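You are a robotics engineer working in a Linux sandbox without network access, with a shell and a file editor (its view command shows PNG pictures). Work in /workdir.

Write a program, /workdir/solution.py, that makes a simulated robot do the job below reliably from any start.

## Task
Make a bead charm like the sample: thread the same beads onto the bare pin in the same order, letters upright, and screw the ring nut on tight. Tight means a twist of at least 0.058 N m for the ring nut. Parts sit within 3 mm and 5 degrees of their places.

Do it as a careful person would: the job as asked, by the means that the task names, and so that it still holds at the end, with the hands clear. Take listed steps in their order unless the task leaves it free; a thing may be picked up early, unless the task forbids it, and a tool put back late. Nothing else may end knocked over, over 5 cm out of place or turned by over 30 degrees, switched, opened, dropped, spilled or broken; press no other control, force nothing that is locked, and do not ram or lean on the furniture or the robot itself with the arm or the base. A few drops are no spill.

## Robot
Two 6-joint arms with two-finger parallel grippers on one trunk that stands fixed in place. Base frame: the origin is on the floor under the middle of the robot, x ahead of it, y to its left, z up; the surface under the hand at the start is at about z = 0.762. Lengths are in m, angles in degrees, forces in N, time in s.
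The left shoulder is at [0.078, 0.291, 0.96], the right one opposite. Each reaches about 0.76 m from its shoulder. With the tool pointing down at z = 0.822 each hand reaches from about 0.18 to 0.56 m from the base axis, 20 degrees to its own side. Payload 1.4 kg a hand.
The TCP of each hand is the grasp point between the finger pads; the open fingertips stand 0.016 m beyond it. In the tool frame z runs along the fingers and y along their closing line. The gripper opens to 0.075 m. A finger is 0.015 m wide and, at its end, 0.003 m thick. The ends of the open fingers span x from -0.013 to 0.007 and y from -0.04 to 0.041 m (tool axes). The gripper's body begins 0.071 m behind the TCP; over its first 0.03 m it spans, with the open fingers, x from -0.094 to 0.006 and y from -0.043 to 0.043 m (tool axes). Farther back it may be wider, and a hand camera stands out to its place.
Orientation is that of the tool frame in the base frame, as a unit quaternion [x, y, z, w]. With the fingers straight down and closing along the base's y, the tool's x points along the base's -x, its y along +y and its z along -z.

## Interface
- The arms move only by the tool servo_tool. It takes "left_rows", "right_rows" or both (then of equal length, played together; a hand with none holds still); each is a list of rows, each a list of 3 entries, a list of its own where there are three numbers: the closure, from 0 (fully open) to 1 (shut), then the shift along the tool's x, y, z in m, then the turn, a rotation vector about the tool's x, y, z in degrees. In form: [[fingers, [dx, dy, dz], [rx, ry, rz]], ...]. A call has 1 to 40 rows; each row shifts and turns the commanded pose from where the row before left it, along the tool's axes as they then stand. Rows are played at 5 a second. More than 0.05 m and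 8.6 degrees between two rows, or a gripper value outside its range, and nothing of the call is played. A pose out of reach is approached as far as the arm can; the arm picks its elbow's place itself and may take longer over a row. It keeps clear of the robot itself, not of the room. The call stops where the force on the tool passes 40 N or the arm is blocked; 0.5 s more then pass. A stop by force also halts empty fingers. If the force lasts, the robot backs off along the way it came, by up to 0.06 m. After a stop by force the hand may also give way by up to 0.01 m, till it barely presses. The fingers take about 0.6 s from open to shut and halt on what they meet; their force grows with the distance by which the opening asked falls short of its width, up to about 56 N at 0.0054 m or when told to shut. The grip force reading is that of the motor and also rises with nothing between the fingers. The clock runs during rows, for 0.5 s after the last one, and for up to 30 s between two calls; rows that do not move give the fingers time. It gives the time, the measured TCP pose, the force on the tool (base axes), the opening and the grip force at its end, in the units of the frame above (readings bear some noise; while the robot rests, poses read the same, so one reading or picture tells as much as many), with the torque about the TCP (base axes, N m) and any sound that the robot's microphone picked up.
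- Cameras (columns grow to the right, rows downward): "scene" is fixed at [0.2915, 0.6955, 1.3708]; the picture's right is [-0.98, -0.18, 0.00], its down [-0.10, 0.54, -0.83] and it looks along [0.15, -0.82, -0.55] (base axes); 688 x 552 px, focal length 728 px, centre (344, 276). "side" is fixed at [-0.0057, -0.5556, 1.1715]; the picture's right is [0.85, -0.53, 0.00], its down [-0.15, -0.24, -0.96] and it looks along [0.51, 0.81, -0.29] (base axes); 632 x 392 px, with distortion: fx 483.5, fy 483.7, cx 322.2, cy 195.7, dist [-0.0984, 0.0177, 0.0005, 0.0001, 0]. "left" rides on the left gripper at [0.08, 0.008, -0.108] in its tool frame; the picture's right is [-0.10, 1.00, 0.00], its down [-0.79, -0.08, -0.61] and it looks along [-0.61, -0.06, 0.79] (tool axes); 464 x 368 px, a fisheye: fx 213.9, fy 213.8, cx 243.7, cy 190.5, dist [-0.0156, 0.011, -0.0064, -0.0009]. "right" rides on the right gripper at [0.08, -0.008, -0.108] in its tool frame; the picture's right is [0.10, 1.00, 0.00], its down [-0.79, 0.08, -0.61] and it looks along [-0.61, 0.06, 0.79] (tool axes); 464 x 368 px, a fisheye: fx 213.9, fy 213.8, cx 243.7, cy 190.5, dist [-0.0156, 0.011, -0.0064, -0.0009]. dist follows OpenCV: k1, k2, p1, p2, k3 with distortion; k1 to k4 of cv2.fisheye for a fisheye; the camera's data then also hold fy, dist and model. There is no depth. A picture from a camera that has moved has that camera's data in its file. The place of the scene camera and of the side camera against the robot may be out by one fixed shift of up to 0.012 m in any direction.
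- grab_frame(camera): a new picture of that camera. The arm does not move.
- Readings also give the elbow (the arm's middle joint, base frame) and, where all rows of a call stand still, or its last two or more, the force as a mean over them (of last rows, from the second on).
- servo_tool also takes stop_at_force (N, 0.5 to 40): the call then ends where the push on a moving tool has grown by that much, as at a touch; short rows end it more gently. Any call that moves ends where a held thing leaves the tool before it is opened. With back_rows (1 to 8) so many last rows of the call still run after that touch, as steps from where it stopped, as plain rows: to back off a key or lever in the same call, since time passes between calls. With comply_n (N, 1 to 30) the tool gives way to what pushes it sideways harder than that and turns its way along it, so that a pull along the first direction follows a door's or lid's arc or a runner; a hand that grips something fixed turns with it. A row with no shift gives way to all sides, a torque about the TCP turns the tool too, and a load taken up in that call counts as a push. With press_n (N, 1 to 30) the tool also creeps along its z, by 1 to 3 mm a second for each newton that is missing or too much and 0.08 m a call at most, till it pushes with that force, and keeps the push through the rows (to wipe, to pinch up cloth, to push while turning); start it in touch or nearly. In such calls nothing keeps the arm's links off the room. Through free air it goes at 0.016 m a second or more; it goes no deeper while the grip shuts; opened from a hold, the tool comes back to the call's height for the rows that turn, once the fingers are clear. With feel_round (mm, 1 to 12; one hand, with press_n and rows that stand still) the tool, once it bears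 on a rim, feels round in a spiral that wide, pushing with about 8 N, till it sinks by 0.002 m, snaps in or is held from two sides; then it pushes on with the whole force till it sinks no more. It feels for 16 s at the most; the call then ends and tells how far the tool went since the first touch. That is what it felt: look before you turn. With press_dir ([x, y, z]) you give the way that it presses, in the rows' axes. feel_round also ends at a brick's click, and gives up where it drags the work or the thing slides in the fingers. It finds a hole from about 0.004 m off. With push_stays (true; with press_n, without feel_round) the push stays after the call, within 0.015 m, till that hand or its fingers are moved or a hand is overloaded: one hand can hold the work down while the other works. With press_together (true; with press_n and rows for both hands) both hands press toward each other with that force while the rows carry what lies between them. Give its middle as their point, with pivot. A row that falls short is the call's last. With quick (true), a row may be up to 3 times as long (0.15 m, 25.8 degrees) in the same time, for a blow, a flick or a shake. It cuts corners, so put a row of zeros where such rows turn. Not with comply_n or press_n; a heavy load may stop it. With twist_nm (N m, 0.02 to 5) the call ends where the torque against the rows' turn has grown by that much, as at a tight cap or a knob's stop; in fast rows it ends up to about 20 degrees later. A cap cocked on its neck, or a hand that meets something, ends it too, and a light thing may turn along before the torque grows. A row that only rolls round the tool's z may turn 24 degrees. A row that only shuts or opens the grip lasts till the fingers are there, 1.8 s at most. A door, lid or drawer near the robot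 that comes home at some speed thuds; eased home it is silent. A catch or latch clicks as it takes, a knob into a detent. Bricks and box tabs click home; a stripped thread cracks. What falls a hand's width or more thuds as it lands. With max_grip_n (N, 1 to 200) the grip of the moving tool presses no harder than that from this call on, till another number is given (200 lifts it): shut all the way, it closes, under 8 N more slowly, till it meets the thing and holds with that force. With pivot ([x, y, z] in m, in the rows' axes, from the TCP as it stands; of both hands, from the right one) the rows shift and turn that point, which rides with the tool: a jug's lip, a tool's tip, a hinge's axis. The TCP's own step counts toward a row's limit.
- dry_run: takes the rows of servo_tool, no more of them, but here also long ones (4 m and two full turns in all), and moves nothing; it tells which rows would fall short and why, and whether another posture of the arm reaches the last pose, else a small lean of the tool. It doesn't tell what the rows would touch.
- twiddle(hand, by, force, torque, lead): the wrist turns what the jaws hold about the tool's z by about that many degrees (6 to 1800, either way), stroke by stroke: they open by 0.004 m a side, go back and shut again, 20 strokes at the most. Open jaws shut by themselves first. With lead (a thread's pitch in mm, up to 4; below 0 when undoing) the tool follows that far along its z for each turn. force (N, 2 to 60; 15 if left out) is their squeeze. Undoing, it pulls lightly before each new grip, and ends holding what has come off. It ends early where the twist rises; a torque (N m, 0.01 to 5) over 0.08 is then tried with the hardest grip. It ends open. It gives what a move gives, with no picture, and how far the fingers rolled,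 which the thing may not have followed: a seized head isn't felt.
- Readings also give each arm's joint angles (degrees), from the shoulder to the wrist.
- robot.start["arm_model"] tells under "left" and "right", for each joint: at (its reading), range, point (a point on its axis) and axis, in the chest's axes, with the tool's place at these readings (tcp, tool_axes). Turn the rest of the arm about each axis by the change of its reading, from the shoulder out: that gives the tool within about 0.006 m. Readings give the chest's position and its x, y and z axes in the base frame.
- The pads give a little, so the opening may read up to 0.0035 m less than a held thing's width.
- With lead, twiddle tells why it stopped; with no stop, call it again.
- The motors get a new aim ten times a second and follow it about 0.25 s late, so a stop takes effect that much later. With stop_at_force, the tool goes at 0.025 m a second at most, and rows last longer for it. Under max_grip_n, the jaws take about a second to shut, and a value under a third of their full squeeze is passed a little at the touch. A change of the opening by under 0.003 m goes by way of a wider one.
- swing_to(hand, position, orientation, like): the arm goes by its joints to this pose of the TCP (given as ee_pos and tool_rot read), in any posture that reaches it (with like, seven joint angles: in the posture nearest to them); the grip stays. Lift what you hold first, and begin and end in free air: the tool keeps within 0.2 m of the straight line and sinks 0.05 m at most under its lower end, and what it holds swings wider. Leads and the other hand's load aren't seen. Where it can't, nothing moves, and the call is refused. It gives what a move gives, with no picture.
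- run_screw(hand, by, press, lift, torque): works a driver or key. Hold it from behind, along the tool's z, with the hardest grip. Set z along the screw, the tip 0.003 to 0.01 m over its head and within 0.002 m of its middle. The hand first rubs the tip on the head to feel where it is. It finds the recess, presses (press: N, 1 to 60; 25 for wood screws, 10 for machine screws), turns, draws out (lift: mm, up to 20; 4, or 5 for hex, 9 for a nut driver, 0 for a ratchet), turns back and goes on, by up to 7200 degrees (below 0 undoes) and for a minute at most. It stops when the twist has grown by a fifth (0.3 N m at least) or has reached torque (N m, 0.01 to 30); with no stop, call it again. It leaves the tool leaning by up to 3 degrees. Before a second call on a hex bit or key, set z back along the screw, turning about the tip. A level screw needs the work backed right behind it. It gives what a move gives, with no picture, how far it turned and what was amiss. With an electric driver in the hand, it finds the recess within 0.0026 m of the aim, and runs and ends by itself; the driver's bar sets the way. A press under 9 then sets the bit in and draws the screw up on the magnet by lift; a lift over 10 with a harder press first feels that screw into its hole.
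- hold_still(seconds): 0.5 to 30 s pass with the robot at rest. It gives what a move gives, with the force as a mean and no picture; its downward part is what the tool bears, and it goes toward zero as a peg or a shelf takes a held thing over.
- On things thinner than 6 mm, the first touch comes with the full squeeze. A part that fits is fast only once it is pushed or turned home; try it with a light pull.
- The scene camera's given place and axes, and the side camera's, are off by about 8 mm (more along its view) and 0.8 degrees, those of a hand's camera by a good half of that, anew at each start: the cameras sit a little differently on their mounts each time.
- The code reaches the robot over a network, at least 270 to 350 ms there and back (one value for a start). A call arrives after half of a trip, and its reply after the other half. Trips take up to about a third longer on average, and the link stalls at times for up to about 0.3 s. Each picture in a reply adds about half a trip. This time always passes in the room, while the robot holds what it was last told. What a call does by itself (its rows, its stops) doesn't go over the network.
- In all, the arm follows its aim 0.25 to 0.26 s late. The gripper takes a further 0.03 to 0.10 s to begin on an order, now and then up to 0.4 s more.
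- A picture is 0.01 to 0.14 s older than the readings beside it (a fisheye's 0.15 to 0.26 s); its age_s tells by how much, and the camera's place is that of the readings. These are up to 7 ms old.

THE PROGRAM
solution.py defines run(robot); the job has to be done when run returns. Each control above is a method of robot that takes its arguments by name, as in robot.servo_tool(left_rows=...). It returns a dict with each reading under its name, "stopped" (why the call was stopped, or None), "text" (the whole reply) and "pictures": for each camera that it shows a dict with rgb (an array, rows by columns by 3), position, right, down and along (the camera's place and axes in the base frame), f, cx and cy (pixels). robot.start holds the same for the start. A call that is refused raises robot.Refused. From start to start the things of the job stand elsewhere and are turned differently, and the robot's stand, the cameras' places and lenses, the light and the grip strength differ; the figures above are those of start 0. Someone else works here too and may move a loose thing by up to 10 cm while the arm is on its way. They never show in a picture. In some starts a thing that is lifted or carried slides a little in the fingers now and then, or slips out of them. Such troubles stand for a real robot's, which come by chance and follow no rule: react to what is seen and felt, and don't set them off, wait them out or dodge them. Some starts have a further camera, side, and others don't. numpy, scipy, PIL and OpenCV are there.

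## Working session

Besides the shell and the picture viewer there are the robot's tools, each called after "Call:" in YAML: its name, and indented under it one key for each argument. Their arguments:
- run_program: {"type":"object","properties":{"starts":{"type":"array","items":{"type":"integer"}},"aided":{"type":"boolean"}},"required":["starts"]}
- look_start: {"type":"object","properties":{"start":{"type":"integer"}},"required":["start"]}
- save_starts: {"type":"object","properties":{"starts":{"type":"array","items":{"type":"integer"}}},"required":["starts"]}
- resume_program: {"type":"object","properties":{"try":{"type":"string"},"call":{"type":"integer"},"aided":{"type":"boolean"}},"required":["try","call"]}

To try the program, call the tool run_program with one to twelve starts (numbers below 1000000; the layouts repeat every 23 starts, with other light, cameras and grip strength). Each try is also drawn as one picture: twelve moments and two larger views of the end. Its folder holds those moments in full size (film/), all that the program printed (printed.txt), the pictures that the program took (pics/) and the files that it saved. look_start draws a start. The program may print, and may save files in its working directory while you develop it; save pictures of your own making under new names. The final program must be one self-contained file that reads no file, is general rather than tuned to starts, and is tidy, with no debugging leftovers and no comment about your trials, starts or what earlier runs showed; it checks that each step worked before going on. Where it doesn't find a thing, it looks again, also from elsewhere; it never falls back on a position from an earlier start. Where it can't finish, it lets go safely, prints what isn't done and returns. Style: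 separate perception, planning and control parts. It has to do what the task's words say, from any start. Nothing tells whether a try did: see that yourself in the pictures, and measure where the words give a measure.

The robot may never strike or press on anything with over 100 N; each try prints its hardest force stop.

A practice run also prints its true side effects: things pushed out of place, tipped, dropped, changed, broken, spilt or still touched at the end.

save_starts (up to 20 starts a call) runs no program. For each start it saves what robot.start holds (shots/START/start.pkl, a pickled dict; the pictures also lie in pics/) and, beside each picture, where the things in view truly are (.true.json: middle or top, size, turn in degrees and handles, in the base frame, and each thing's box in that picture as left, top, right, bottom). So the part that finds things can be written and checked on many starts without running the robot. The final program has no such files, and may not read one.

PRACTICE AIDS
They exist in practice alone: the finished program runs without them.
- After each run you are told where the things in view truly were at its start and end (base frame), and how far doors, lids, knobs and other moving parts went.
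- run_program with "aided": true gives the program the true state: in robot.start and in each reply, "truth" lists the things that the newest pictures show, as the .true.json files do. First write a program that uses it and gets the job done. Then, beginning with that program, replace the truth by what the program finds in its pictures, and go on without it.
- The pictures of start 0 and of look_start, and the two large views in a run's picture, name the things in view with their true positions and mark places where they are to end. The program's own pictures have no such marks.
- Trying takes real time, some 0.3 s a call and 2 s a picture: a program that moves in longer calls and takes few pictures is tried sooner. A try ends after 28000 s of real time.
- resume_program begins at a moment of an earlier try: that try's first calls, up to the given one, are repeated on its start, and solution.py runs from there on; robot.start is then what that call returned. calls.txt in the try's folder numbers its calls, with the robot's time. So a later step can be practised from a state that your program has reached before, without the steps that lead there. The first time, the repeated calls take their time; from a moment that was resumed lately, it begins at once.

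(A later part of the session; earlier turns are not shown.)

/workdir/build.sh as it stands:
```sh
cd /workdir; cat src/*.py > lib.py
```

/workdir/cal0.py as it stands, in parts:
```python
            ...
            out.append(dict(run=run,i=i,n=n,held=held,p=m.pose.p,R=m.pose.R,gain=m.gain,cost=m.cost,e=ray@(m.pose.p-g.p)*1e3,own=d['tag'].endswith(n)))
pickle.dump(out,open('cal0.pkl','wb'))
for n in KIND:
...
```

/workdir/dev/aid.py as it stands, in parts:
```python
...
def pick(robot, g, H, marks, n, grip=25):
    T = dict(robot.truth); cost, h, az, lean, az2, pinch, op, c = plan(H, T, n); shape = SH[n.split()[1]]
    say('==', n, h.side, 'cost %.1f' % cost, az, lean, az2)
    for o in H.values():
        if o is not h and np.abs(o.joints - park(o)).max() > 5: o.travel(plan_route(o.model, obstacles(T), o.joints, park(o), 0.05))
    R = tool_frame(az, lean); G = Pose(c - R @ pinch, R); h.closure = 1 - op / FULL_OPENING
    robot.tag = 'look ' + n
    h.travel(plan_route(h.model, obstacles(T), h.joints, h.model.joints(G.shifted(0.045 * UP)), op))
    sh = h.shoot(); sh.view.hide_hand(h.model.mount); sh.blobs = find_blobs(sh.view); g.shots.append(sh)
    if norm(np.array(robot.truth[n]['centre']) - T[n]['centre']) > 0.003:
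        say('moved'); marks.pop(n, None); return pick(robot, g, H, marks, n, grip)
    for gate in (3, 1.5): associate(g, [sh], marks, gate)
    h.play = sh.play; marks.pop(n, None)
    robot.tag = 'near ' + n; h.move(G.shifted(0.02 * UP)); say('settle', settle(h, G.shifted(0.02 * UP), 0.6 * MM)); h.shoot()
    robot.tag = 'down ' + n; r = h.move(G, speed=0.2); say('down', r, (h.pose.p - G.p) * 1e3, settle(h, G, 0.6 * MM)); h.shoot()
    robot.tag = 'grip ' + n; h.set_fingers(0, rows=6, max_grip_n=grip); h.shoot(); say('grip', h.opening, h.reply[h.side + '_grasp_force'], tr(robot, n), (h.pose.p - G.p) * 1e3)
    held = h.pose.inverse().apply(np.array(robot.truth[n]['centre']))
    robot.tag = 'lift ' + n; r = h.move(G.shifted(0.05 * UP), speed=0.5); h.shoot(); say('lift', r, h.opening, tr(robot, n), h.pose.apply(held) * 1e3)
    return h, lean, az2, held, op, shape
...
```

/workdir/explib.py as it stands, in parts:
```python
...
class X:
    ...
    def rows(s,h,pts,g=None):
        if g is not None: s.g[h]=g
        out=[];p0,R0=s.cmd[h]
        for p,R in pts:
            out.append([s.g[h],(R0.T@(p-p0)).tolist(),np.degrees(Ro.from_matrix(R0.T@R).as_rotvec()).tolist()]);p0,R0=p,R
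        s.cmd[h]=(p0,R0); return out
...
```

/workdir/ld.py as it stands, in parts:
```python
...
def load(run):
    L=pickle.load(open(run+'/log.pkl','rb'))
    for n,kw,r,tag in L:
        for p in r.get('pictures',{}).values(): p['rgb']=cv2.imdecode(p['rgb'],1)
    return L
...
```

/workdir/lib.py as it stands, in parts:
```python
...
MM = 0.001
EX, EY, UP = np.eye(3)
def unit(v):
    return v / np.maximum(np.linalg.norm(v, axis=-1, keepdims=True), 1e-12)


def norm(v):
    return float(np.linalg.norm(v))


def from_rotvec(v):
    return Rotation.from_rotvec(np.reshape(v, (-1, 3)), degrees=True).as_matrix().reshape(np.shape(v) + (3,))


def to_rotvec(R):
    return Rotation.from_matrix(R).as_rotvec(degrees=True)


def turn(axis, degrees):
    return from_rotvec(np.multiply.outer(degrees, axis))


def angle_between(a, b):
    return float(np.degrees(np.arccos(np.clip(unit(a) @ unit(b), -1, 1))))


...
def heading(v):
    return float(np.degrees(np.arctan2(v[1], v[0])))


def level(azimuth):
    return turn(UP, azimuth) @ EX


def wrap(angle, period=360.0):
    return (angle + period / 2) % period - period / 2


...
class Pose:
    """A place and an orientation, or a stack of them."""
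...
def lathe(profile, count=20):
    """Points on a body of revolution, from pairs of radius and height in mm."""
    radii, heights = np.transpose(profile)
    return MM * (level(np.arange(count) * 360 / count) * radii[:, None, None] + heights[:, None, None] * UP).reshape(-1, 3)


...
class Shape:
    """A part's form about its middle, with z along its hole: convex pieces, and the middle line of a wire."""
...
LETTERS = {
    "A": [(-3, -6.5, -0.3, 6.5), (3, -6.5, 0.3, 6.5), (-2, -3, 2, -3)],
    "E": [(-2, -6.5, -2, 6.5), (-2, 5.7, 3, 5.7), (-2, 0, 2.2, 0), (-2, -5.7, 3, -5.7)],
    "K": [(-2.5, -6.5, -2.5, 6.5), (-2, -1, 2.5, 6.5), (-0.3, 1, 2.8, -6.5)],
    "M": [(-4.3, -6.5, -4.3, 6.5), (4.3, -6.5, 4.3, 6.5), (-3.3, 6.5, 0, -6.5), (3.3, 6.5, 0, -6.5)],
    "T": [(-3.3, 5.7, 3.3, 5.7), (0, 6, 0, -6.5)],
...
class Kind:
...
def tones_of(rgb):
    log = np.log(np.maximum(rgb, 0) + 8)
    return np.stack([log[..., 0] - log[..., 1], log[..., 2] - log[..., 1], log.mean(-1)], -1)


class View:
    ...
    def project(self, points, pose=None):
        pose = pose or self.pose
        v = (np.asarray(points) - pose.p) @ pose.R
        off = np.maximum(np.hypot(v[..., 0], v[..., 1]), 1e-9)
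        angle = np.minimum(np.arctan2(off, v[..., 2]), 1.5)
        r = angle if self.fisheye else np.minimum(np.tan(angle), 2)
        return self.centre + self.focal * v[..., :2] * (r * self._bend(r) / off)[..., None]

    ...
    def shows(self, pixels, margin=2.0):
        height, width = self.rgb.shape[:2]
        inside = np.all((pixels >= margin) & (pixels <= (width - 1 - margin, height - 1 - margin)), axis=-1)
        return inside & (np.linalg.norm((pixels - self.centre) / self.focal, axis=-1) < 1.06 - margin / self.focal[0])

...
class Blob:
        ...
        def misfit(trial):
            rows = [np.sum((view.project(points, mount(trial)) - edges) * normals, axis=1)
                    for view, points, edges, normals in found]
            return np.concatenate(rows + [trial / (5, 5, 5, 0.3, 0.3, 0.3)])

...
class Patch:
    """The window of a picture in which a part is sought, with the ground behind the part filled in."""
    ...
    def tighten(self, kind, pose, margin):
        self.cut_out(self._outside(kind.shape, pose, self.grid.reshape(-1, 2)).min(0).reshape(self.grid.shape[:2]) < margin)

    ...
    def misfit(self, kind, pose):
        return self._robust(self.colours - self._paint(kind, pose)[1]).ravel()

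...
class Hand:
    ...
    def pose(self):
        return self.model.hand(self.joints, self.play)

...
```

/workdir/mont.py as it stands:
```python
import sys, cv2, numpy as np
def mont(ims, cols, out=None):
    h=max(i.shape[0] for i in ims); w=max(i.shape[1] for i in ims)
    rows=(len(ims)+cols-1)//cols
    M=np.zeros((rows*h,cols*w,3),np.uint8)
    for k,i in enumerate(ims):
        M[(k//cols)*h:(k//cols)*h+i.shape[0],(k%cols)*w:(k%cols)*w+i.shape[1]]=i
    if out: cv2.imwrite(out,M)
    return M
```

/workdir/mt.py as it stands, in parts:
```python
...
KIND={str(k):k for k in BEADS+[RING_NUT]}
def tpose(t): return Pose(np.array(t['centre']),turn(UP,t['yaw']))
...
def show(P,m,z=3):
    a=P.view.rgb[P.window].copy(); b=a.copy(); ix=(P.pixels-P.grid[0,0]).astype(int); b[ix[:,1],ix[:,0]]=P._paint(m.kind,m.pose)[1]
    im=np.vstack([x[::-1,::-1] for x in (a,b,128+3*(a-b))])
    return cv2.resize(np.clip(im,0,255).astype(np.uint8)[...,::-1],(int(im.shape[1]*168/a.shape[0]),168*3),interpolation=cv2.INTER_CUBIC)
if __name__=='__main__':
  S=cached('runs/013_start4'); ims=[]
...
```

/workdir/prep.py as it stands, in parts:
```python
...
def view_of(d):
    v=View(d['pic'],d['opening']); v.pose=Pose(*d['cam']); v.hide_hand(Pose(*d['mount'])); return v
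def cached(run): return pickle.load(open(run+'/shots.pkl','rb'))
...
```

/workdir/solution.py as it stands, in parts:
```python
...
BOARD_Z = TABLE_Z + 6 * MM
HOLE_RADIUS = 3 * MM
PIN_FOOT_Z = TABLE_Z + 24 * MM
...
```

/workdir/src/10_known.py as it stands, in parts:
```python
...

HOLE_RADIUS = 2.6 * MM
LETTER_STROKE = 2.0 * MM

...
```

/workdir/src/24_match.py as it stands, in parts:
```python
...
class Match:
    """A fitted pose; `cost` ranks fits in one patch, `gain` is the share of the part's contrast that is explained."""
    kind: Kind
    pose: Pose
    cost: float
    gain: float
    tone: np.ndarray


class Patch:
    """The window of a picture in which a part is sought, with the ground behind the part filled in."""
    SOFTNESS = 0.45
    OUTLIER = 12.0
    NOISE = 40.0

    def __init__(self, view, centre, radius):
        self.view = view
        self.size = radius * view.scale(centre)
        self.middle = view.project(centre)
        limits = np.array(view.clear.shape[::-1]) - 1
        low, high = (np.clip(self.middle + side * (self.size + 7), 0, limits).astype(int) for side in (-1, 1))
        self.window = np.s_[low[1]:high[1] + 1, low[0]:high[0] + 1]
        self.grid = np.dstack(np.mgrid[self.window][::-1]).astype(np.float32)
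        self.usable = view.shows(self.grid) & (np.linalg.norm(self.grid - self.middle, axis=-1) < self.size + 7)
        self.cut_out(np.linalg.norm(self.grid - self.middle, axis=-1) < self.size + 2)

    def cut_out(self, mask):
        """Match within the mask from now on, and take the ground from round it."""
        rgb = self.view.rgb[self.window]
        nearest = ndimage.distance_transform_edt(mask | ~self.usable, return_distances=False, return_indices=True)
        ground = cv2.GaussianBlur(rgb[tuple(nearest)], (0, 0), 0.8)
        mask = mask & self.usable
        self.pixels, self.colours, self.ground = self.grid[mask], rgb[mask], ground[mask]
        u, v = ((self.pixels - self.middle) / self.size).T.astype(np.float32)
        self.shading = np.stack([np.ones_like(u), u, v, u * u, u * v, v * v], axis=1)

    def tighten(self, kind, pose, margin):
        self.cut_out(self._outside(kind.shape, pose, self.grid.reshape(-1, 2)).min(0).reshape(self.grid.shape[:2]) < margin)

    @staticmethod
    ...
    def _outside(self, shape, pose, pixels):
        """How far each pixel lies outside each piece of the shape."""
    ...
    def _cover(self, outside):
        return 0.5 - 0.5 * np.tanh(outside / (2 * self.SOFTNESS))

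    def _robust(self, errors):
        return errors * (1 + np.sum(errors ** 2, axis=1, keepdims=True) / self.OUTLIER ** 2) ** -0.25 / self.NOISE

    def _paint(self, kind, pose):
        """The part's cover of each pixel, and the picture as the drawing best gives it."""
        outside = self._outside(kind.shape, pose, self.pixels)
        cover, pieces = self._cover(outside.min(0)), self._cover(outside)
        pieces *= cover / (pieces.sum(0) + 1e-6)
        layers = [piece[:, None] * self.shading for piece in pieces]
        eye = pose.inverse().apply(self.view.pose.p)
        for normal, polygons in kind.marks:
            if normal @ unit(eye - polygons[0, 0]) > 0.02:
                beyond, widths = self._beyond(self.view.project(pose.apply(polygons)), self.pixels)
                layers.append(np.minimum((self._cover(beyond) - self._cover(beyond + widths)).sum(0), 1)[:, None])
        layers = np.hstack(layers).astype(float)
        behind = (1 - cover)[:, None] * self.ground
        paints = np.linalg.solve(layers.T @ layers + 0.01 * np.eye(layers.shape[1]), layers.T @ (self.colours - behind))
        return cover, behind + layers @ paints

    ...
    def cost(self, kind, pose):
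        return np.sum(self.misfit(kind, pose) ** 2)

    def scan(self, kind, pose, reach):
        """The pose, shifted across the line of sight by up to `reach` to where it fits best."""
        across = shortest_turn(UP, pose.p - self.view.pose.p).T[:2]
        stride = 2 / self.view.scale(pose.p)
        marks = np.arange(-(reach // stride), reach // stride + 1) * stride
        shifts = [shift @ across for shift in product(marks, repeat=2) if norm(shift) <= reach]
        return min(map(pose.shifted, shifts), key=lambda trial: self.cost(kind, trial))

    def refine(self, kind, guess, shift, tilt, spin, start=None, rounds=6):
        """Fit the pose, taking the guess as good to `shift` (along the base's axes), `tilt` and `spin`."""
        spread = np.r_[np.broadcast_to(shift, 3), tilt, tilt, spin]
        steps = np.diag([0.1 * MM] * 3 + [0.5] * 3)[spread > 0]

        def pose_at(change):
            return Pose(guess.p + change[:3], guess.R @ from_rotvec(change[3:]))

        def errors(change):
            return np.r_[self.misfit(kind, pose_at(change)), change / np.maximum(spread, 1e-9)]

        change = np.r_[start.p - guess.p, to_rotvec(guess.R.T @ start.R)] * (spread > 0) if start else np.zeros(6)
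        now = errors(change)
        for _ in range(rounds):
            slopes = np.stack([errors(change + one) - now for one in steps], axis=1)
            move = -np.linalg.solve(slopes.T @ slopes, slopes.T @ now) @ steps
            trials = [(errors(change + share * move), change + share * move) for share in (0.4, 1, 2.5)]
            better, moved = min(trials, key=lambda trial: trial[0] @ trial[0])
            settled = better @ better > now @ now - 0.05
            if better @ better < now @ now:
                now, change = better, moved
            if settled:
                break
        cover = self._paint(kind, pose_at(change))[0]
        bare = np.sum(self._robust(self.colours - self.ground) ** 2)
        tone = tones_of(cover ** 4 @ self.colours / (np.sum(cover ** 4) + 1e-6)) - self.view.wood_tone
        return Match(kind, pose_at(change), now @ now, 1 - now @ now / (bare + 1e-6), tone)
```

```bash
cd /workdir && cat > cal1.py <<'E'
from mt import *
import lib,sys
O=pickle.load(open('cal0.pkl','rb'))
C={}
def view(o):
    if o['run'] not in C: C[o['run']]=cached(o['run'])
    v=view_of(C[o['run']][o['i']]); v.tones=None; return v
def disc(r,z): return lathe([(r,z)],20)[None]
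def build(name,x):
    if name in('disc','round','barrel'):
        H,R=dict(disc=(6,13),round=(9.5,11),barrel=(11,9.5))[name]; zs=dict(disc=[1,.87,.62,.3],round=[1,.8,.55,.28],barrel=[1,.8,.55,.28])[name]
        prof=[(r,s*z*H) for r,z in zip(x[:4],zs) for s in(1,-1)]+[(R,0)]
        sh=Shape(name,2*H*MM,2*R*MM,(lathe(prof,24),)); k=Kind('black',sh)
        k.__dict__['marks']=[(s*UP,disc(r,s*H)) for s in(1,-1) for r in (x[4],x[5])]
    elif name=='nut':
        sh=Shape(name,35*MM,23*MM,(lathe([(8,-17.5),(8,x[0])],24),lathe([(8,x[0]),(x[1],x[2])],24)),x[3]*MM*UP+x[4]*MM*turn(EY,np.arange(0,360,9.))@EX); lib.WIRE_RADIUS=x[5]*MM
        k=Kind('gold',sh); k.__dict__['marks']=[]
    else:
        e,hr,fc,w=x[:4]; lib.LETTER_STROKE=w*MM; lib.HOLE_RADIUS=hr*MM; lib.LETTERS[name]=np.reshape(x[4:],(-1,4))
        sh=Shape(name,18*MM,18*MM,(MM*np.array([np.multiply(c,e+f*(9-e)) for f in list(np.eye(3))+list((1-np.eye(3))*.707) for c in product((-1,1),repeat=3)]),)); k=Kind('x',sh,name)
        M=k.marks; k.__dict__['marks']=M[:6]+[(n,(p-(p@n)[...,None]*n)*fc/8.6+.009*n) for n,p in M[6:]]
    return k
X0=dict(disc=[7,9.5,11.5,12.7,2.6,6.5],round=[5.5,7.9,9.7,10.7,2.6,5],barrel=[6.5,7.6,8.6,9.3,2.6,6.3],nut=[-8,3.5,-3,6.2,9.3,2])
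for L in 'AEKMT': X0[L]=[7.8,2.6,8.6,2]+list(np.ravel(LETTERS[L]))
def calib(name,gam,iters=5):
    sel=[o for o in O if (KIND[o['n']].letter or KIND[o['n']].shape.name)==name and not o['held'] and o['gain']>(.66 if name=='nut' else .78)]
    sel=sel[::max(1,len(sel)//24)]; x=np.array(X0[name],float); x0=x.copy(); S=[]
    for o in sel:
        v=view(o); v.rgb=(128*(v.rgb/128)**gam/gam).astype(np.float32); pose=Pose(o['p'],o['R']); P=Patch(v,pose.p,KIND[o['n']].shape.radius+3*MM); P.tighten(KIND[o['n']],pose,3)
        t=C[o['run']][o['i']]['T'][o['n']]; S.append([P,Pose(pose.p,turn(UP,heading(pose.R[:,0]))),.45,tpose(t),o])
    st=np.diag([1e-4]*3+[.5]*3+[.02]); 
    def res(k,s,d):
        s[0].SOFTNESS=s[2]+d[6]; p=Pose(s[1].p+d[:3],s[1].R@from_rotvec(d[3:6])); return np.r_[s[0].misfit(k,p),p.R[:2,2]*57/.7,d[5]/20,d[:3]/.02]
    for it in range(iters):
        k=build(name,x); R0=[];JP=[]
        for s in S:
            for _ in range(2):
                r=res(k,s,np.zeros(7)); J=np.stack([res(k,s,d)-r for d in st],1); d=-np.linalg.solve(J.T@J,J.T@r)@st*1.3
                s[1]=Pose(s[1].p+d[:3],s[1].R@from_rotvec(d[3:6])); s[2]=np.clip(s[2]+d[6],.2,1)
            R0.append(res(k,s,np.zeros(7))); JP.append(np.linalg.qr(J)[0])
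        JS=[[] for s in S]
        for j in range(len(x)):
            k=build(name,x+.1*np.eye(len(x))[j])
            for s,r,Q,js in zip(S,R0,JP,JS): c=(res(k,s,np.zeros(7))-r)/.1; js.append(c-Q@(Q.T@c))
        J=np.hstack(JS).T; r=np.concatenate(R0)
        if it<iters-1: x=x-1.2*np.linalg.solve(J.T@J+3*np.eye(len(x)),J.T@r+1*(x-x0))
    de=np.array([(s[1].p-s[3].p)@unit(s[3].p-s[0].view.pose.p) for s in S])*1e3; ns=np.array([s[4]['n'] for s in S])
    print(name,gam,len(S),'cost %.1f'%(r@r/len(S)),'soft',np.percentile([s[2] for s in S],[10,50,90]),'depth',[(n.split()[0],np.median(de[ns==n]).round(1),np.std(de[ns==n]).round(1)) for n in set(ns)].__repr__().replace('np.float64','')); print('   ',x.round(2).tolist(),flush=True)
if __name__=='__main__':
    for name in sys.argv[2].split(','):
        for g in sys.argv[1].split(','): calib(name,float(g))
E
export OMP_NUM_THREADS=1 OPENBLAS_NUM_THREADS=1; (time python cal1.py 1,1.6,2.2 disc,round > c1.txt) 2>&1 | grep real & python cal1.py 1,2.2 barrel,nut > c2.txt; wait; cat c1.txt c2.txt
```

```text
real	0m42.191s
disc 1.0 30 cost 42.1 soft [0.46 0.58 0.71] depth [('black', (3.3), (1.8)), ('yellow', (-2.6), (1.9)), ('white', (-3.0), (5.4))]
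    [7.0, 9.74, 11.77, 12.4, 2.75, 7.78]
disc 1.6 30 cost 37.2 soft [0.45 0.55 0.73] depth [('black', (0.3), (1.6)), ('yellow', (-3.8), (2.9)), ('white', (-2.9), (5.5))]
    [7.0, 9.47, 11.63, 12.37, 2.86, 7.67]
disc 2.2 30 cost 39.9 soft [0.43 0.54 0.75] depth [('black', (-2.5), (1.8)), ('yellow', (-4.1), (3.5)), ('white', (-1.8), (5.8))]
    [7.0, 9.19, 11.41, 12.33, 2.95, 7.55]
round 1.0 31 cost 20.2 soft [0.55 0.66 0.83] depth [('red', (0.6), (2.0)), ('purple', (1.2), (4.7))]
    [5.44, 7.88, 9.55, 10.44, 2.81, 4.85]
round 1.6 31 cost 13.0 soft [0.53 0.68 0.89] depth [('red', (-0.9), (1.6)), ('purple', (-0.0), (5.3))]
    [5.23, 7.74, 9.52, 10.44, 2.89, 5.09]
round 2.2 31 cost 10.9 soft [0.56 0.7  0.94] depth [('red', (-2.8), (1.7)), ('purple', (-1.5), (6.2))]
    [4.98, 7.52, 9.44, 10.42, 2.95, 5.23]
barrel 1.0 35 cost 25.0 soft [0.47 0.56 0.68] depth [('blue', (1.6), (1.8)), ('teal', (2.9), (11.0))]
    [7.17, 7.86, 8.76, 9.09, 2.9, 7.16]
barrel 2.2 35 cost 11.0 soft [0.45 0.57 0.67] depth [('blue', (0.2), (1.9)), ('teal', (-0.2), (10.5))]
    [7.11, 7.93, 8.83, 9.22, 3.04, 6.95]
nut 1.0 35 cost 107.2 soft [0.42 0.57 0.7 ] depth [('ring', (8.3), (8.6))]
    [-6.86, 2.96, -1.65, 6.83, 9.51, 2.06]
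nut 2.2 35 cost 92.1 soft [0.39 0.53 0.7 ] depth [('ring', (7.9), (10.6))]
    [-6.79, 3.12, -1.78, 6.76, 9.47, 2.16]
```

```bash
cd /workdir && python - <<'E'
s=open('src/24_match.py').read()
s=s.replace('''    SOFTNESS = 0.45
    OUTLIER = 12.0
    NOISE = 40.0
''','''    GAMMA, BLUR = 2.2, 0.95
    OUTLIER, NOISE = 0.1, 0.4
''')
s=s.replace('''        self.cut_out(np.linalg.norm(self.grid - self.middle, axis=-1) < self.size + 2)
''','''        light = view.rgb[self.window] ** self.GAMMA
        self.exposure = light.mean() + 1
        self.light, self.blur = light / self.exposure, self.BLUR
        self.cut_out(np.linalg.norm(self.grid - self.middle, axis=-1) < self.size + 2)
''')
s=s.replace('''        rgb = self.view.rgb[self.window]
''','').replace('GaussianBlur(rgb[','GaussianBlur(self.light[').replace('rgb[mask], ground','self.light[mask], ground')
s=s.replace('''        return 0.5 - 0.5 * np.tanh(outside / (2 * self.SOFTNESS))
''','''        x = outside / np.float32(self.blur)
        return 0.5 - 0.5 * np.tanh(x * (0.798 + 0.0357 * x * x))
''')
a=s.index('        spread = np.r_[np.broadcast'); b=s.index('        now = errors(change)')
s=s[:a]+'''        spread = np.r_[np.broadcast_to(shift, 3), tilt, tilt, spin, 0.2]
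        steps = np.diag([0.1 * MM] * 3 + [0.5] * 3 + [0.03])[spread > 0]

        def pose_at(change):
            self.blur = np.clip(self.BLUR + change[6], 0.5, 1.7)
            return Pose(guess.p + change[:3], guess.R @ from_rotvec(change[3:6]))

        def errors(change):
            return np.r_[self.misfit(kind, pose_at(change)), change / np.maximum(spread, 1e-9)]

        start = start or guess
        change = np.r_[start.p - guess.p, to_rotvec(guess.R.T @ start.R), self.blur - self.BLUR] * (spread > 0)
'''+s[b:]
s=s.replace('''        tone = tones_of(cover ** 4 @ self.colours / (np.sum(cover ** 4) + 1e-6)) - self.view.wood_tone
''','''        light = self.exposure * cover ** 8 @ self.colours / (np.sum(cover ** 8) + 1e-6)
        tone = tones_of(light ** (1 / self.GAMMA)) - self.view.wood_tone
''')
open('src/24_match.py','w').write(s)
s=open('mt.py').read()
s=s.replace("=P._paint(m.kind,m.pose)[1]","=(P._paint(m.kind,m.pose)[1].clip(0)*P.exposure)**(1/2.2)")
open('mt.py','w').write(s)
s=open('cal1.py').read()
s=s.replace("v.rgb=(128*(v.rgb/128)**gam/gam).astype(np.float32); ","Patch.GAMMA=gam; ").replace("SOFTNESS","blur").replace(",.45,",",.95,").replace(".2,1)",".4,1.7)").replace("np.std(de[ns==n])","(1.5*np.median(abs(de[ns==n]-np.median(de[ns==n]))))")
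s=s.replace("disc=[7,9.5,11.5,12.7,2.6,6.5],round=[5.5,7.9,9.7,10.7,2.6,5],barrel=[6.5,7.6,8.6,9.3,2.6,6.3],nut=[-8,3.5,-3,6.2,9.3,2]","disc=[7,9.2,11.4,12.5,3,7.3],round=[5,7.5,9.5,10.6,3,5],barrel=[7,7.9,8.8,9.3,3,7],nut=[-6.8,3.1,-1.8,6.7,9.4,2.1]").replace("[7.8,2.6,8.6,2]","[7.8,3,8.6,2]")
open('cal1.py','w').write(s)
E
sh build.sh; export OMP_NUM_THREADS=1 OPENBLAS_NUM_THREADS=1; python cal1.py 2.2 disc,round,barrel,nut,T > c1.txt & python cal1.py 2.2 A,E,K,M > c2.txt; wait; cat c1.txt c2.txt
```

```text
disc 2.2 30 cost 115.1 soft [0.69 0.92 1.28] depth [('white', (-2.5), (7.3)), ('black', (-1.5), (3.3)), ('yellow', (-6.8), (4.7))]
    [7.0, 9.18, 11.4, 12.38, 2.97, 7.65]
round 2.2 31 cost 63.7 soft [0.97 1.17 1.43] depth [('red', (-6.4), (1.9)), ('purple', (-3.5), (2.8))]
    [4.81, 7.37, 9.3, 10.28, 2.89, 5.3]
barrel 2.2 35 cost 61.1 soft [0.79 0.98 1.12] depth [('blue', (0.0), (3.5)), ('teal', (1.0), (3.8))]
    [7.21, 8.03, 8.93, 9.37, 3.06, 7.0]
nut 2.2 35 cost 228.7 soft [0.66 0.94 1.36] depth [('ring', (9.5), (9.9))]
    [-6.46, 2.57, -0.9, 7.21, 9.57, 2.18]
T 2.2 19 cost 171.9 soft [0.61 0.74 0.91] depth [('white', (-7.9), (2.0))]
    [6.38, 3.02, 8.0, 2.47, -2.9, 6.12, 2.8, 6.06, -0.15, 6.86, 0.21, -4.66]
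A 2.2 15 cost 126.5 soft [1.06 1.23 1.41] depth [('orange', (4.2), (8.4))]
    [7.66, 3.09, 8.59, 2.8, -2.61, -5.62, -0.9, 6.56, 2.93, -5.42, 0.81, 6.25, -0.22, -2.78, 0.49, -2.73]
E 2.2 30 cost 74.4 soft [0.97 1.09 1.25] depth [('green', (1.7), (2.5))]
    [7.81, 3.17, 8.46, 2.42, -2.05, -5.67, -0.79, 6.11, -2.47, 4.82, 2.77, 5.27, -2.18, 0.36, 3.0, -0.08, -0.47, -5.14, 2.73, -5.25]
K 2.2 27 cost 152.7 soft [0.79 0.99 1.24] depth [('yellow', (-5.0), (5.8))]
    [6.87, 3.09, 8.15, 2.76, -1.97, -5.48, -2.08, 7.15, -1.14, 0.57, 2.3, 6.87, 0.08, 2.63, 2.42, -5.27]
M 2.2 25 cost 129.0 soft [0.88 1.03 1.3 ] depth [('pink', (1.2), (11.3))]
    [7.43, 3.18, 8.54, 2.62, -3.95, -5.91, -3.85, 6.43, 4.6, -6.06, 3.99, 6.27, -2.33, 6.35, 0.3, -6.34, 2.41, 6.58, 0.8, -4.32]
```

```bash
cd /workdir && python - <<'E'
s=open('src/24_match.py').read()
s=s.replace("OUTLIER, NOISE = 0.1, 0.4","OUTLIER, NOISE = 0.12, 0.3")
s=s.replace('''        self.pixels, self.colours, self.ground = self.grid[mask], self.light[mask], ground[mask]
''','''        self.pixels, self.colours, self.ground = self.grid[mask], self.light[mask], ground[mask]
        self.weights = (cv2.GaussianBlur(self.light, (0, 0), 1)[mask].mean(1, keepdims=True) + 0.05) ** -0.5 / self.GAMMA
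''')
s=s.replace('''        return errors * (1 +''','''        errors = errors * self.weights
        return errors * (1 +''')
s=s.replace('''        paints = np.linalg.solve(layers.T @ layers + 0.01 * np.eye(layers.shape[1]), layers.T @ (self.colours - behind))
''','''        weighted = (layers * self.weights ** 2).T
        paints = np.linalg.solve(weighted @ layers + 0.003 * np.eye(len(weighted)), weighted @ (self.colours - behind))
''')
open('src/24_match.py','w').write(s)
s=open('src/10_known.py').read()
a=s.index('    "A": [('); b=s.index('}',a)
s=s[:a]+'''    "A": [(-2.8, -6.2, -0.4, 6.4), (2.8, -6.2, 0.4, 6.4), (-1.2, -2.8, 1.2, -2.8)],
    "E": [(-1.8, -6.2, -1.8, 6.4), (-0.6, 5.4, 2.9, 5.4), (-0.6, 0.2, 2.3, 0.2), (-0.6, -5.2, 2.9, -5.2)],
    "K": [(-2.3, -6.2, -2.3, 6.4), (-0.4, 0, 2.3, 6.4), (-0.1, 0.5, 2.6, -6.2)],
    "M": [(-4.2, -6.2, -4.2, 6.4), (4.2, -6.2, 4.2, 6.4), (-2.6, 6.4, -0.2, -6.2), (2.6, 6.4, 0.2, -6.2)],
    "T": [(-3.1, 5.4, 3.1, 5.4), (0, 4.4, 0, -6.2)],
'''+s[b:]
s=s.replace('HOLE_RADIUS = 2.6','HOLE_RADIUS = 3').replace('LETTER_STROKE = 2.0','LETTER_STROKE = 2.2')
open('src/10_known.py','w').write(s)
s=open('cal1.py').read()
s=s.replace("[7.8,3,8.6,2]","[7.6,3,8.5,2.2]").replace("J.T@J+3*np.eye(len(x)),J.T@r+1*(x-x0)","J.T@J+30*np.eye(len(x)),J.T@r+25*(x-x0)").replace("for _ in range(2):","for _ in range(2 if it else 6):")
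open('cal1.py','w').write(s)
E
sh build.sh; export OMP_NUM_THREADS=1 OPENBLAS_NUM_THREADS=1; python cal1.py 2.2 disc,round,barrel,nut,T > c1.txt & python cal1.py 2.2 A,E,K,M > c2.txt; wait; cat c1.txt c2.txt
```

```text
disc 2.2 30 cost 84.8 soft [0.75 0.97 1.35] depth [('black', (-2.9), (2.8)), ('yellow', (-4.0), (3.5)), ('white', (-2.4), (5.9))]
    [7.0, 9.13, 11.42, 12.32, 3.0, 7.49]
round 2.2 31 cost 50.0 soft [0.94 1.19 1.55] depth [('purple', (-4.2), (1.7)), ('red', (-6.4), (1.3))]
    [4.75, 7.31, 9.25, 10.23, 2.96, 5.04]
barrel 2.2 35 cost 42.4 soft [0.71 0.93 1.1 ] depth [('teal', (-0.2), (2.3)), ('blue', (0.3), (1.1))]
    [7.15, 7.96, 8.85, 9.26, 3.09, 6.92]
nut 2.2 35 cost 180.3 soft [0.72 0.9  1.12] depth [('ring', (6.1), (4.6))]
    [-6.64, 3.14, -1.6, 6.7, 9.35, 2.16]
T 2.2 19 cost 129.7 soft [0.6  0.78 0.97] depth [('white', (-6.1), (2.2))]
    [6.46, 3.04, 8.0, 2.55, -2.94, 6.02, 2.81, 6.01, -0.09, 4.87, 0.12, -5.02]
A 2.2 15 cost 123.0 soft [1.14 1.29 1.67] depth [('orange', (3.8), (6.2))]
    [7.66, 3.13, 8.65, 2.7, -2.65, -5.89, -0.86, 6.47, 2.95, -5.8, 0.76, 6.38, -0.38, -2.7, 0.5, -2.65]
E 2.2 30 cost 70.6 soft [0.95 1.1  1.26] depth [('green', (0.0), (2.4))]
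    [7.55, 3.2, 8.34, 2.39, -1.85, -5.87, -1.37, 6.34, -1.06, 5.03, 2.72, 5.48, -0.19, 0.14, 2.63, 0.3, 0.37, -4.99, 2.69, -5.12]
K 2.2 27 cost 132.2 soft [0.83 1.05 1.28] depth [('yellow', (-4.6), (4.6))]
    [6.87, 3.11, 8.18, 2.74, -1.9, -5.75, -1.98, 6.95, -0.21, 0.65, 2.1, 6.9, 0.42, 1.19, 2.61, -5.56]
M 2.2 25 cost 121.7 soft [0.89 1.1  1.4 ] depth [('pink', (0.5), (8.7))]
    [7.34, 3.18, 8.51, 2.63, -3.93, -6.24, -3.81, 6.37, 4.55, -6.35, 3.95, 6.32, -2.32, 6.43, 0.14, -6.01, 2.43, 6.52, 0.54, -5.81]
```

```bash
cd /workdir && cat > src/10_known.py <<'E'
# ======================================================================================
# Known beforehand: the kit's parts
# ======================================================================================

TABLE_Z = 0.762
BOARD_Z = TABLE_Z + 6 * MM
PIN_FOOT_Z = TABLE_Z + 28 * MM
PIN_TIP_Z = TABLE_Z + 174 * MM
SAMPLE_FOOT_Z = TABLE_Z + 37 * MM
SAMPLE_TOP_Z = TABLE_Z + 210 * MM
CRUISE_Z = TABLE_Z + 270 * MM
RING_MIDDLE, RING_RADIUS, WIRE_RADIUS = 6.2 * MM * UP, 9.3 * MM, 2.1 * MM


def lathe(profile, count=20):
    """Points on a body of revolution, from pairs of radius and height in mm."""
    radii, heights = np.transpose(profile)
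    return MM * (level(np.arange(count) * 360 / count) * radii[:, None, None] + heights[:, None, None] * UP).reshape(-1, 3)


@dataclass(frozen=True, eq=False)
class Shape:
    """A part's form about its middle, with z along its hole: convex pieces, and the middle line of a wire."""
    name: str
    height: float
    width: float
    pieces: tuple
    wire: np.ndarray = None
    end_radius: float = 0.0

    @classmethod
    def turned(cls, name, *profile):
        """A bead with equal ends, from the upper half of its profile."""
        points = lathe(np.vstack([profile, np.multiply(profile, (1, -1))]))
        return cls(name, 2 * profile[0][1] * MM, 2 * profile[-1][0] * MM, (points,), end_radius=profile[0][0] * MM)

    @cached_property
    def points(self):
        if self.wire is None:
            return np.vstack(self.pieces)
        return np.vstack([*self.pieces, (self.wire[:, None] + WIRE_RADIUS * np.r_[np.eye(3), -np.eye(3)]).reshape(-1, 3)])

    @cached_property
    def radius(self):
        return np.linalg.norm(self.points, axis=1).max()

    def depth(self, R):
        """How far the part reaches below its middle when it is turned like this."""
        return -(self.points @ R[2]).min()


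DISC = Shape.turned("disc", (7.3, 6), (9.3, 5.2), (11.6, 3.7), (12.6, 1.8), (13, 0))
ROUND = Shape.turned("round", (5.1, 9.5), (7.7, 7.6), (9.6, 5.2), (10.6, 2.7), (11, 0))
BARREL = Shape.turned("barrel", (7, 11), (8, 8.8), (8.9, 6), (9.35, 3), (9.5, 0))
CUBE = Shape("letter", 18 * MM, 18 * MM, (MM * np.array([np.multiply(corner, 7.3 + 1.7 * unit(np.array(side, float)))
             for side in product((0, 1), repeat=3) for corner in product((-1, 1), repeat=3)]),))
NUT = Shape("nut", 35 * MM, 23 * MM, (lathe([(8, -17.5), (8, -7)]), lathe([(8, -7), (3.1, -2)])),
            RING_MIDDLE + RING_RADIUS * turn(EY, np.arange(0, 360, 9)) @ EX)
TIP = Shape("tip", 0.0, 5 * MM, (lathe([(1.5, 0), (2.4, -1), (2.4, -12)]), lathe([(2.4, -12), (2.4, -30)])))

# log(R/G), log(B/G) and log brightness, each against that of the table top
COLOURS = {
    "black": (-0.22, 0.31, -0.85), "white": (-0.23, 0.27, 0.45), "teal": (-1.02, 0.27, -0.50),
    "green": (-0.76, -0.28, -0.30), "yellow": (-0.11, -0.66, 0.10), "orange": (0.28, -0.34, -0.15),
    "pink": (0.18, 0.48, 0.15), "purple": (0.13, 0.88, -0.20), "red": (0.69, 0.40, -0.35),
    "blue": (-0.65, 0.90, -0.50), "gold": (0.06, -0.55, -0.20),
}
WOOD, BOARD, PAPER = (0.0, 0.0, 0.0), (-0.27, 0.35, 0.0), (-0.14, 0.39, 0.48)
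HUES = {name: ("warm" if name in ("yellow", "orange", "gold") else name) for name in COLOURS}

# The two ends of each stroke of a letter, in mm from the middle of a face
LETTERS = {
    "A": [(-2.8, -6, -0.7, 6.4), (2.8, -6, 0.7, 6.4), (-0.8, -2.7, 0.8, -2.7)],
    "E": [(-1.7, -6, -1.7, 6.4), (-0.6, 5.3, 2.7, 5.3), (-0.4, 0.2, 2.5, 0.2), (-0.4, -5, 2.7, -5)],
    "K": [(-2.1, -6, -2.1, 6.6), (-0.2, 0.5, 2.2, 6.6), (0.3, 1, 2.6, -5.8)],
    "M": [(-4.1, -6.2, -4, 6.4), (4.2, -6.2, 4, 6.4), (-2.4, 6.4, -0.1, -6), (2.4, 6.4, 0.2, -6)],
    "T": [(-3, 5.5, 3, 5.5), (0, 4.4, 0, -5.8)],
}


@dataclass(frozen=True, eq=False)
class Kind:
    colour: str
    shape: Shape
    letter: str = ""

    def __str__(self):
        return "ring nut" if self.shape is NUT else f"{self.colour} {self.shape.name} bead"

    @cached_property
    def marks(self):
        """Holes, flat faces and letters, each as an outward normal and a stack of convex polygons."""
        shape = self.shape
        ends = {NUT: (-1,), TIP: ()}.get(shape, (-1, 1))
        marks = [(end * UP, lathe([(radius, end * shape.height / 2 / MM)], 14)[None])
                 for end in ends for radius in (3, shape.end_radius / MM) if radius]
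        if self.letter:
            lines = MM * np.reshape(LETTERS[self.letter], (-1, 2, 2))
            aside = 1.25 * MM * unit(lines[:, 1] - lines[:, 0])[:, None, ::-1] * (1, -1)
            strokes = np.concatenate([lines + aside, lines[:, ::-1] - aside], axis=1)
            face = 8.3 * MM * np.array([[(-1, -1), (1, -1), (1, 1), (-1, 1)]])
            sides = turn(UP, np.arange(4) * 90.0)
            for polygons, turns in ((strokes, sides), (face, [*sides, *turn(EY, (-90, 90))])):
                marks += [(R @ EX, np.insert(polygons, 0, shape.width / 2, axis=-1) @ R.T) for R in turns]
        return marks


BEADS = [
    Kind("black", DISC), Kind("white", DISC), Kind("yellow", DISC), Kind("teal", BARREL), Kind("blue", BARREL),
    Kind("purple", ROUND), Kind("red", ROUND), Kind("pink", CUBE, "M"), Kind("orange", CUBE, "A"),
    Kind("yellow", CUBE, "K"), Kind("green", CUBE, "E"), Kind("white", CUBE, "T"),
]
RING_NUT = Kind("gold", NUT)
PIN_TIP = Kind("white", TIP)


E
cat >> src/24_match.py <<'E'
def resting_turns(shape):
    """The ways in which a shape may lie: pairs of a tilt and the period of its heading."""
    ways = {CUBE: ((0, 90), (180, 90), (90, 360)), NUT: ((0, 180), (90, 360)), BARREL: ((0, 1), (90, 180)),
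            DISC: ((0, 1), (25, 360), (90, 180)), ROUND: ((0, 1), (45, 360), (90, 180))}[shape]
    stride = 30 if shape in (DISC, ROUND) else 15
    return [turn(UP, azimuth) @ turn(EX, tilt) for tilt, period in ways for azimuth in range(0, period, stride)]


def recognise(view, kinds, centre, reach=4 * MM, tries=5):
    """The best match of any of the kinds, however it lies, to the thing near a point."""
    patch = Patch(view, centre, max(kind.shape.radius for kind in kinds) + reach)
    guesses = []
    for kind in kinds:
        place = patch.scan(kind, Pose(centre), reach).p
        middle = -4 * MM * UP * (kind.shape is NUT)
        poses = [Pose(place + middle - R @ middle, R) for R in resting_turns(kind.shape)]
        guesses += [(kind, pose) for pose in sorted(poses, key=lambda pose: patch.cost(kind, pose))[:tries]]
    matches = [(patch.refine(kind, pose, 4 * MM, 12, 12 * (kind.shape in (CUBE, NUT)), rounds=3), pose) for kind, pose in guesses]
    matches = sorted(matches, key=lambda pair: pair[0].cost)[:3]
    patch.tighten([match for match, _ in matches], 3)
    matches = [patch.refine(match.kind, pose, 4 * MM, 12, 12 * (match.kind.shape in (CUBE, NUT)), match.pose) for match, pose in matches]
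    return sorted(matches, key=lambda match: match.cost)


E
python - <<'E'
s=open('/workdir/src/24_match.py').read()
s=s.replace('''    def tighten(self, kind, pose, margin):
        self.cut_out(self._outside(kind.shape, pose, self.grid.reshape(-1, 2)).min(0).reshape(self.grid.shape[:2]) < margin)
''','''    def tighten(self, matches, margin):
        """Keep only the pixels within a margin of the matches' outlines."""
        outside = np.vstack([self._outside(match.kind.shape, match.pose, self.grid.reshape(-1, 2)) for match in matches])
        self.cut_out(outside.min(0).reshape(self.grid.shape[:2]) < margin)
''')
s=s.replace('''    cost: float
    gain: float
    tone: np.ndarray
''','''    cost: float = np.inf
    gain: float = 0.0
    tone: np.ndarray = None
''')
open('/workdir/src/24_match.py','w').write(s)
E
sh build.sh
cat > ev1.py <<'E'
from mt import *
import sys
rng=np.random.default_rng(0); ims=[]; rows=[]
for run in RUNS[int(sys.argv[1])::2]:
    for i,d in enumerate(cached(run)):
        if not d['tag'].startswith('look'): continue
        n=d['tag'][5:]; k=KIND[n]; v=view_of(d); t=d['T'][n]; g=tpose(t)
        if not v.shows(v.project(g.p),20): continue
        t0=time.time(); kinds=[x for x in KIND.values() if HUES[x.colour]==HUES[k.colour]]
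        M=recognise(v,kinds,g.p+rng.normal(0,1*MM,3)); m=M[0]
        tilt=angle_between(m.pose.axis,UP); tilt=tilt if k.shape in(CUBE,NUT) else min(tilt,180-tilt)
        dy=wrap(heading(m.pose.R[:,0])-t['yaw'],90 if k.shape is CUBE else 180) if k.shape in(CUBE,NUT) else 0
        other=[x.cost/m.cost for x in M if x.kind is not m.kind or angle_between(x.pose.axis,m.pose.axis)>50]
        rows.append((n,tilt-t['tilt'],dy,m.gain,time.time()-t0,*m.tone))
        if m.kind is not k or abs(tilt-t['tilt'])>6 or t['tilt']>3 or abs(dy)>7 or m.gain<.6 or (other and other[0]<1.15):
            print(run[5:],n,'->',m.kind if m.kind is not k else '','tilt %.0f/%d dy %.0f gain %.2f'%(tilt,t['tilt'],dy,m.gain),np.round(other,2))
            P=Patch(v,m.pose.p,.022); P.tighten([m],3); ims.append(show(P,m)[:336])
for n in KIND:
    r=np.array([x[1:] for x in rows if x[0]==n])
    if len(r): print(n,np.median(r,0))
pickle.dump(ims,open('ims%s.pkl'%sys.argv[1],'wb'))
E
export OMP_NUM_THREADS=1 OPENBLAS_NUM_THREADS=1; python ev1.py 0 > c1.txt & python ev1.py 1 > c2.txt; wait; cat c1.txt c2.txt; python -c "
import pickle;from mont import *
I=pickle.load(open('ims0.pkl','rb'))+pickle.load(open('ims1.pkl','rb')); mont([cv2.resize(i,None,fx=.66,fy=.66) for i in I],14,'v/a.png')"
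```

```text
006_start1 ring nut ->  tilt 2/0 dy -37 gain 0.53 [1.16]
006_start1 orange letter bead ->  tilt 2/0 dy 3 gain 0.89 [1.12 1.25]
006_start1 white disc bead -> white letter bead tilt 10/0 dy 0 gain 0.81 [1.01 1.09]
006_start1 pink letter bead ->  tilt 94/0 dy -12 gain 0.82 [1.02]
006_start1 yellow letter bead ->  tilt 90/0 dy 7 gain 0.81 [1.02]
005_start4 orange letter bead -> yellow disc bead tilt 9/0 dy -39 gain 0.89 [1.03]
005_start4 black disc bead ->  tilt 40/0 dy 0 gain 0.13 []
005_start4 yellow letter bead ->  tilt 4/0 dy 4 gain 0.84 [1.13 1.29]
005_start4 ring nut ->  tilt 12/0 dy -5 gain 0.75 []
006_start8 yellow letter bead ->  tilt 1/0 dy 3 gain 0.81 [1.06 1.14]
006_start8 yellow disc bead ->  tilt 15/0 dy 0 gain 0.77 []
006_start8 black disc bead ->  tilt 20/35 dy 0 gain 0.92 []
006_start8 white disc bead -> white letter bead tilt 10/0 dy 0 gain 0.79 [1.01]
006_start8 ring nut -> orange letter bead tilt 104/0 dy -36 gain 0.48 [1.   1.09]
006_start11 teal barrel bead ->  tilt 17/0 dy 0 gain 0.90 [1.15 1.34]
006_start11 yellow letter bead -> orange letter bead tilt 175/22 dy -13 gain 0.67 [1.   1.02]
006_start11 yellow disc bead -> ring nut tilt 89/0 dy 0 gain 0.71 [1.04 1.04]
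006_start11 orange letter bead -> yellow letter bead tilt 2/90 dy 19 gain 0.61 [1.01 1.01]
006_start11 white disc bead -> white letter bead tilt 9/0 dy 0 gain 0.81 [1.01 1.02]
006_start13 yellow disc bead ->  tilt 20/0 dy 0 gain 0.71 []
006_start13 orange letter bead -> yellow letter bead tilt 23/22 dy 15 gain 0.66 [1.14 1.15]
006_start13 pink letter bead ->  tilt 3/0 dy -1 gain 0.84 [1.11]
006_start13 black disc bead ->  tilt 6/0 dy 0 gain 0.94 []
006_start13 ring nut ->  tilt 4/0 dy 4 gain 0.57 []
006_start13 purple round bead ->  tilt 81/0 dy 0 gain 0.92 [1.19 1.26]
006_start17 yellow disc bead ->  tilt 20/0 dy 0 gain 0.73 []
006_start17 yellow letter bead ->  tilt 1/0 dy 0 gain 0.86 [1.06 1.23]
006_start17 orange letter bead -> yellow letter bead tilt 92/0 dy -23 gain 0.75 [1.   1.15]
006_start17 black disc bead ->  tilt 32/0 dy 0 gain 0.92 []
006_start21 green letter bead ->  tilt 173/0 dy 35 gain 0.82 [1.28]
006_start21 yellow letter bead ->  tilt 3/0 dy 2 gain 0.88 [1.1 1.2]
006_start21 purple round bead ->  tilt 6/0 dy 0 gain 0.89 []
006_start21 ring nut ->  tilt 10/0 dy 2 gain 0.70 []
006_start21 white disc bead -> white letter bead tilt 9/0 dy 0 gain 0.82 [1.01]
006_start21 black disc bead ->  tilt 30/0 dy 0 gain 0.94 []
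006_start21 pink letter bead ->  tilt 1/0 dy 0 gain 0.90 [1.13 1.77]
black disc bead [18.29  0.    0.93  0.55 -0.2   0.28 -0.8 ]
white disc bead [ 8.8   0.    0.82  1.24 -0.22  0.24  0.25]
yellow disc bead [14.63  0.    0.77  2.62 -0.11 -0.62 -0.08]
teal barrel bead [ 1.1   0.    0.97  0.43 -0.8   0.25 -0.6 ]
purple round bead [ 2.26  0.    0.92  0.57  0.13  0.87 -0.41]
pink letter bead [ 1.31 -1.01  0.85  0.98  0.2   0.43 -0.2 ]
orange letter bead [ 1.24  2.45  0.86  2.48  0.24 -0.2  -0.4 ]
yellow letter bead [ 2.76  2.42  0.82  2.77 -0.08 -0.6  -0.32]
green letter bead [ 1.03  0.97  0.94  1.06 -0.72 -0.29 -0.57]
white letter bead [ 3.01  2.13  0.81  1.33 -0.24  0.25  0.15]
ring nut [ 5.61 -2.91  0.67  2.53  0.05 -0.49 -0.44]
006_start3 purple round bead ->  tilt 44/0 dy 0 gain 0.90 [1.01]
006_start3 black disc bead ->  tilt 11/0 dy 0 gain 0.90 []
006_start3 yellow disc bead -> ring nut tilt 83/0 dy 0 gain 0.72 [1.06 1.07]
006_start3 ring nut ->  tilt 8/0 dy 2 gain 0.77 []
006_start3 yellow letter bead -> orange letter bead tilt 98/0 dy -3 gain 0.80 [1.04 1.05]
006_start5 yellow disc bead -> ring nut tilt 85/0 dy 0 gain 0.72 [1.16 1.27]
006_start5 orange letter bead -> ring nut tilt 15/20 dy -45 gain 0.73 []
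006_start5 white disc bead -> white letter bead tilt 76/0 dy 0 gain 0.79 []
006_start5 black disc bead ->  tilt 29/0 dy 0 gain 0.94 []
006_start5 yellow letter bead ->  tilt 1/0 dy -1 gain 0.84 [1.08]
006_start9 black disc bead ->  tilt 84/0 dy 0 gain 0.48 [1.07 1.07]
006_start9 orange letter bead ->  tilt 3/0 dy -1 gain 0.85 [1.07]
006_start9 white disc bead ->  tilt 21/24 dy 0 gain 0.88 []
006_start9 yellow letter bead -> ring nut tilt 98/90 dy 1 gain 0.61 [1.1 1.1]
006_start9 ring nut ->  tilt 12/0 dy -0 gain 0.68 []
006_start9 green letter bead ->  tilt 1/0 dy -0 gain 0.97 [1.15]
006_start12 orange letter bead ->  tilt 13/20 dy 5 gain 0.83 [1.14 1.17]
006_start12 yellow disc bead -> orange letter bead tilt 11/0 dy 0 gain 0.85 [1.03 1.05]
006_start12 white disc bead -> white letter bead tilt 12/0 dy 0 gain 0.83 [1.01 1.05]
006_start12 ring nut -> yellow letter bead tilt 100/0 dy -76 gain 0.49 [1.   1.01]
006_start12 black disc bead ->  tilt 10/0 dy 0 gain 0.93 []
005_start15 orange letter bead -> yellow letter bead tilt 3/0 dy 3 gain 0.88 [1.15]
005_start15 white disc bead ->  tilt 34/35 dy 0 gain 0.85 []
005_start15 black disc bead ->  tilt 25/0 dy 0 gain 0.91 []
005_start15 yellow disc bead -> yellow letter bead tilt 11/0 dy 0 gain 0.85 [1.01 1.02]
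005_start15 green letter bead ->  tilt 104/19 dy -13 gain 0.83 [1.02 1.05]
006_start19 yellow letter bead -> ring nut tilt 104/0 dy -16 gain 0.55 [1.08 1.08]
006_start19 orange letter bead ->  tilt 1/0 dy 4 gain 0.86 [1.12 1.15]
006_start19 yellow disc bead -> orange letter bead tilt 10/0 dy 0 gain 0.83 [1.01 1.01]
006_start22 pink letter bead ->  tilt 175/90 dy 13 gain 0.49 [1.]
006_start22 yellow letter bead ->  tilt 3/0 dy 1 gain 0.84 [1.12 1.24]
006_start22 yellow disc bead -> orange letter bead tilt 11/0 dy 0 gain 0.84 [1.   1.01]
006_start22 purple round bead ->  tilt 7/0 dy 0 gain 0.88 [1.66]
006_start22 white disc bead -> white letter bead tilt 11/0 dy 0 gain 0.81 []
black disc bead [11.06  0.    0.93  0.48 -0.2   0.27 -0.79]
white disc bead [ 3.8   0.    0.83  1.13 -0.2   0.23  0.28]
yellow disc bead [11.06  0.    0.84  2.48 -0.09 -0.58 -0.15]
teal barrel bead [ 2.18  0.    0.96  0.51 -0.87  0.22 -0.67]
purple round bead [ 1.67  0.    0.91  0.42  0.13  0.84 -0.38]
pink letter bead [ 1.91  2.85  0.82  0.98  0.2   0.47 -0.04]
orange letter bead [ 1.46  1.79  0.85  2.76  0.29 -0.26 -0.44]
yellow letter bead [ 3.43  0.68  0.82  2.88 -0.08 -0.62 -0.25]
green letter bead [ 0.78  0.73  0.95  0.98 -0.73 -0.29 -0.58]
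white letter bead [ 3.33  2.14  0.82  1.29 -0.23  0.24  0.16]
ring nut [ 4.99 -0.13  0.7   2.93  0.06 -0.51 -0.44]
```

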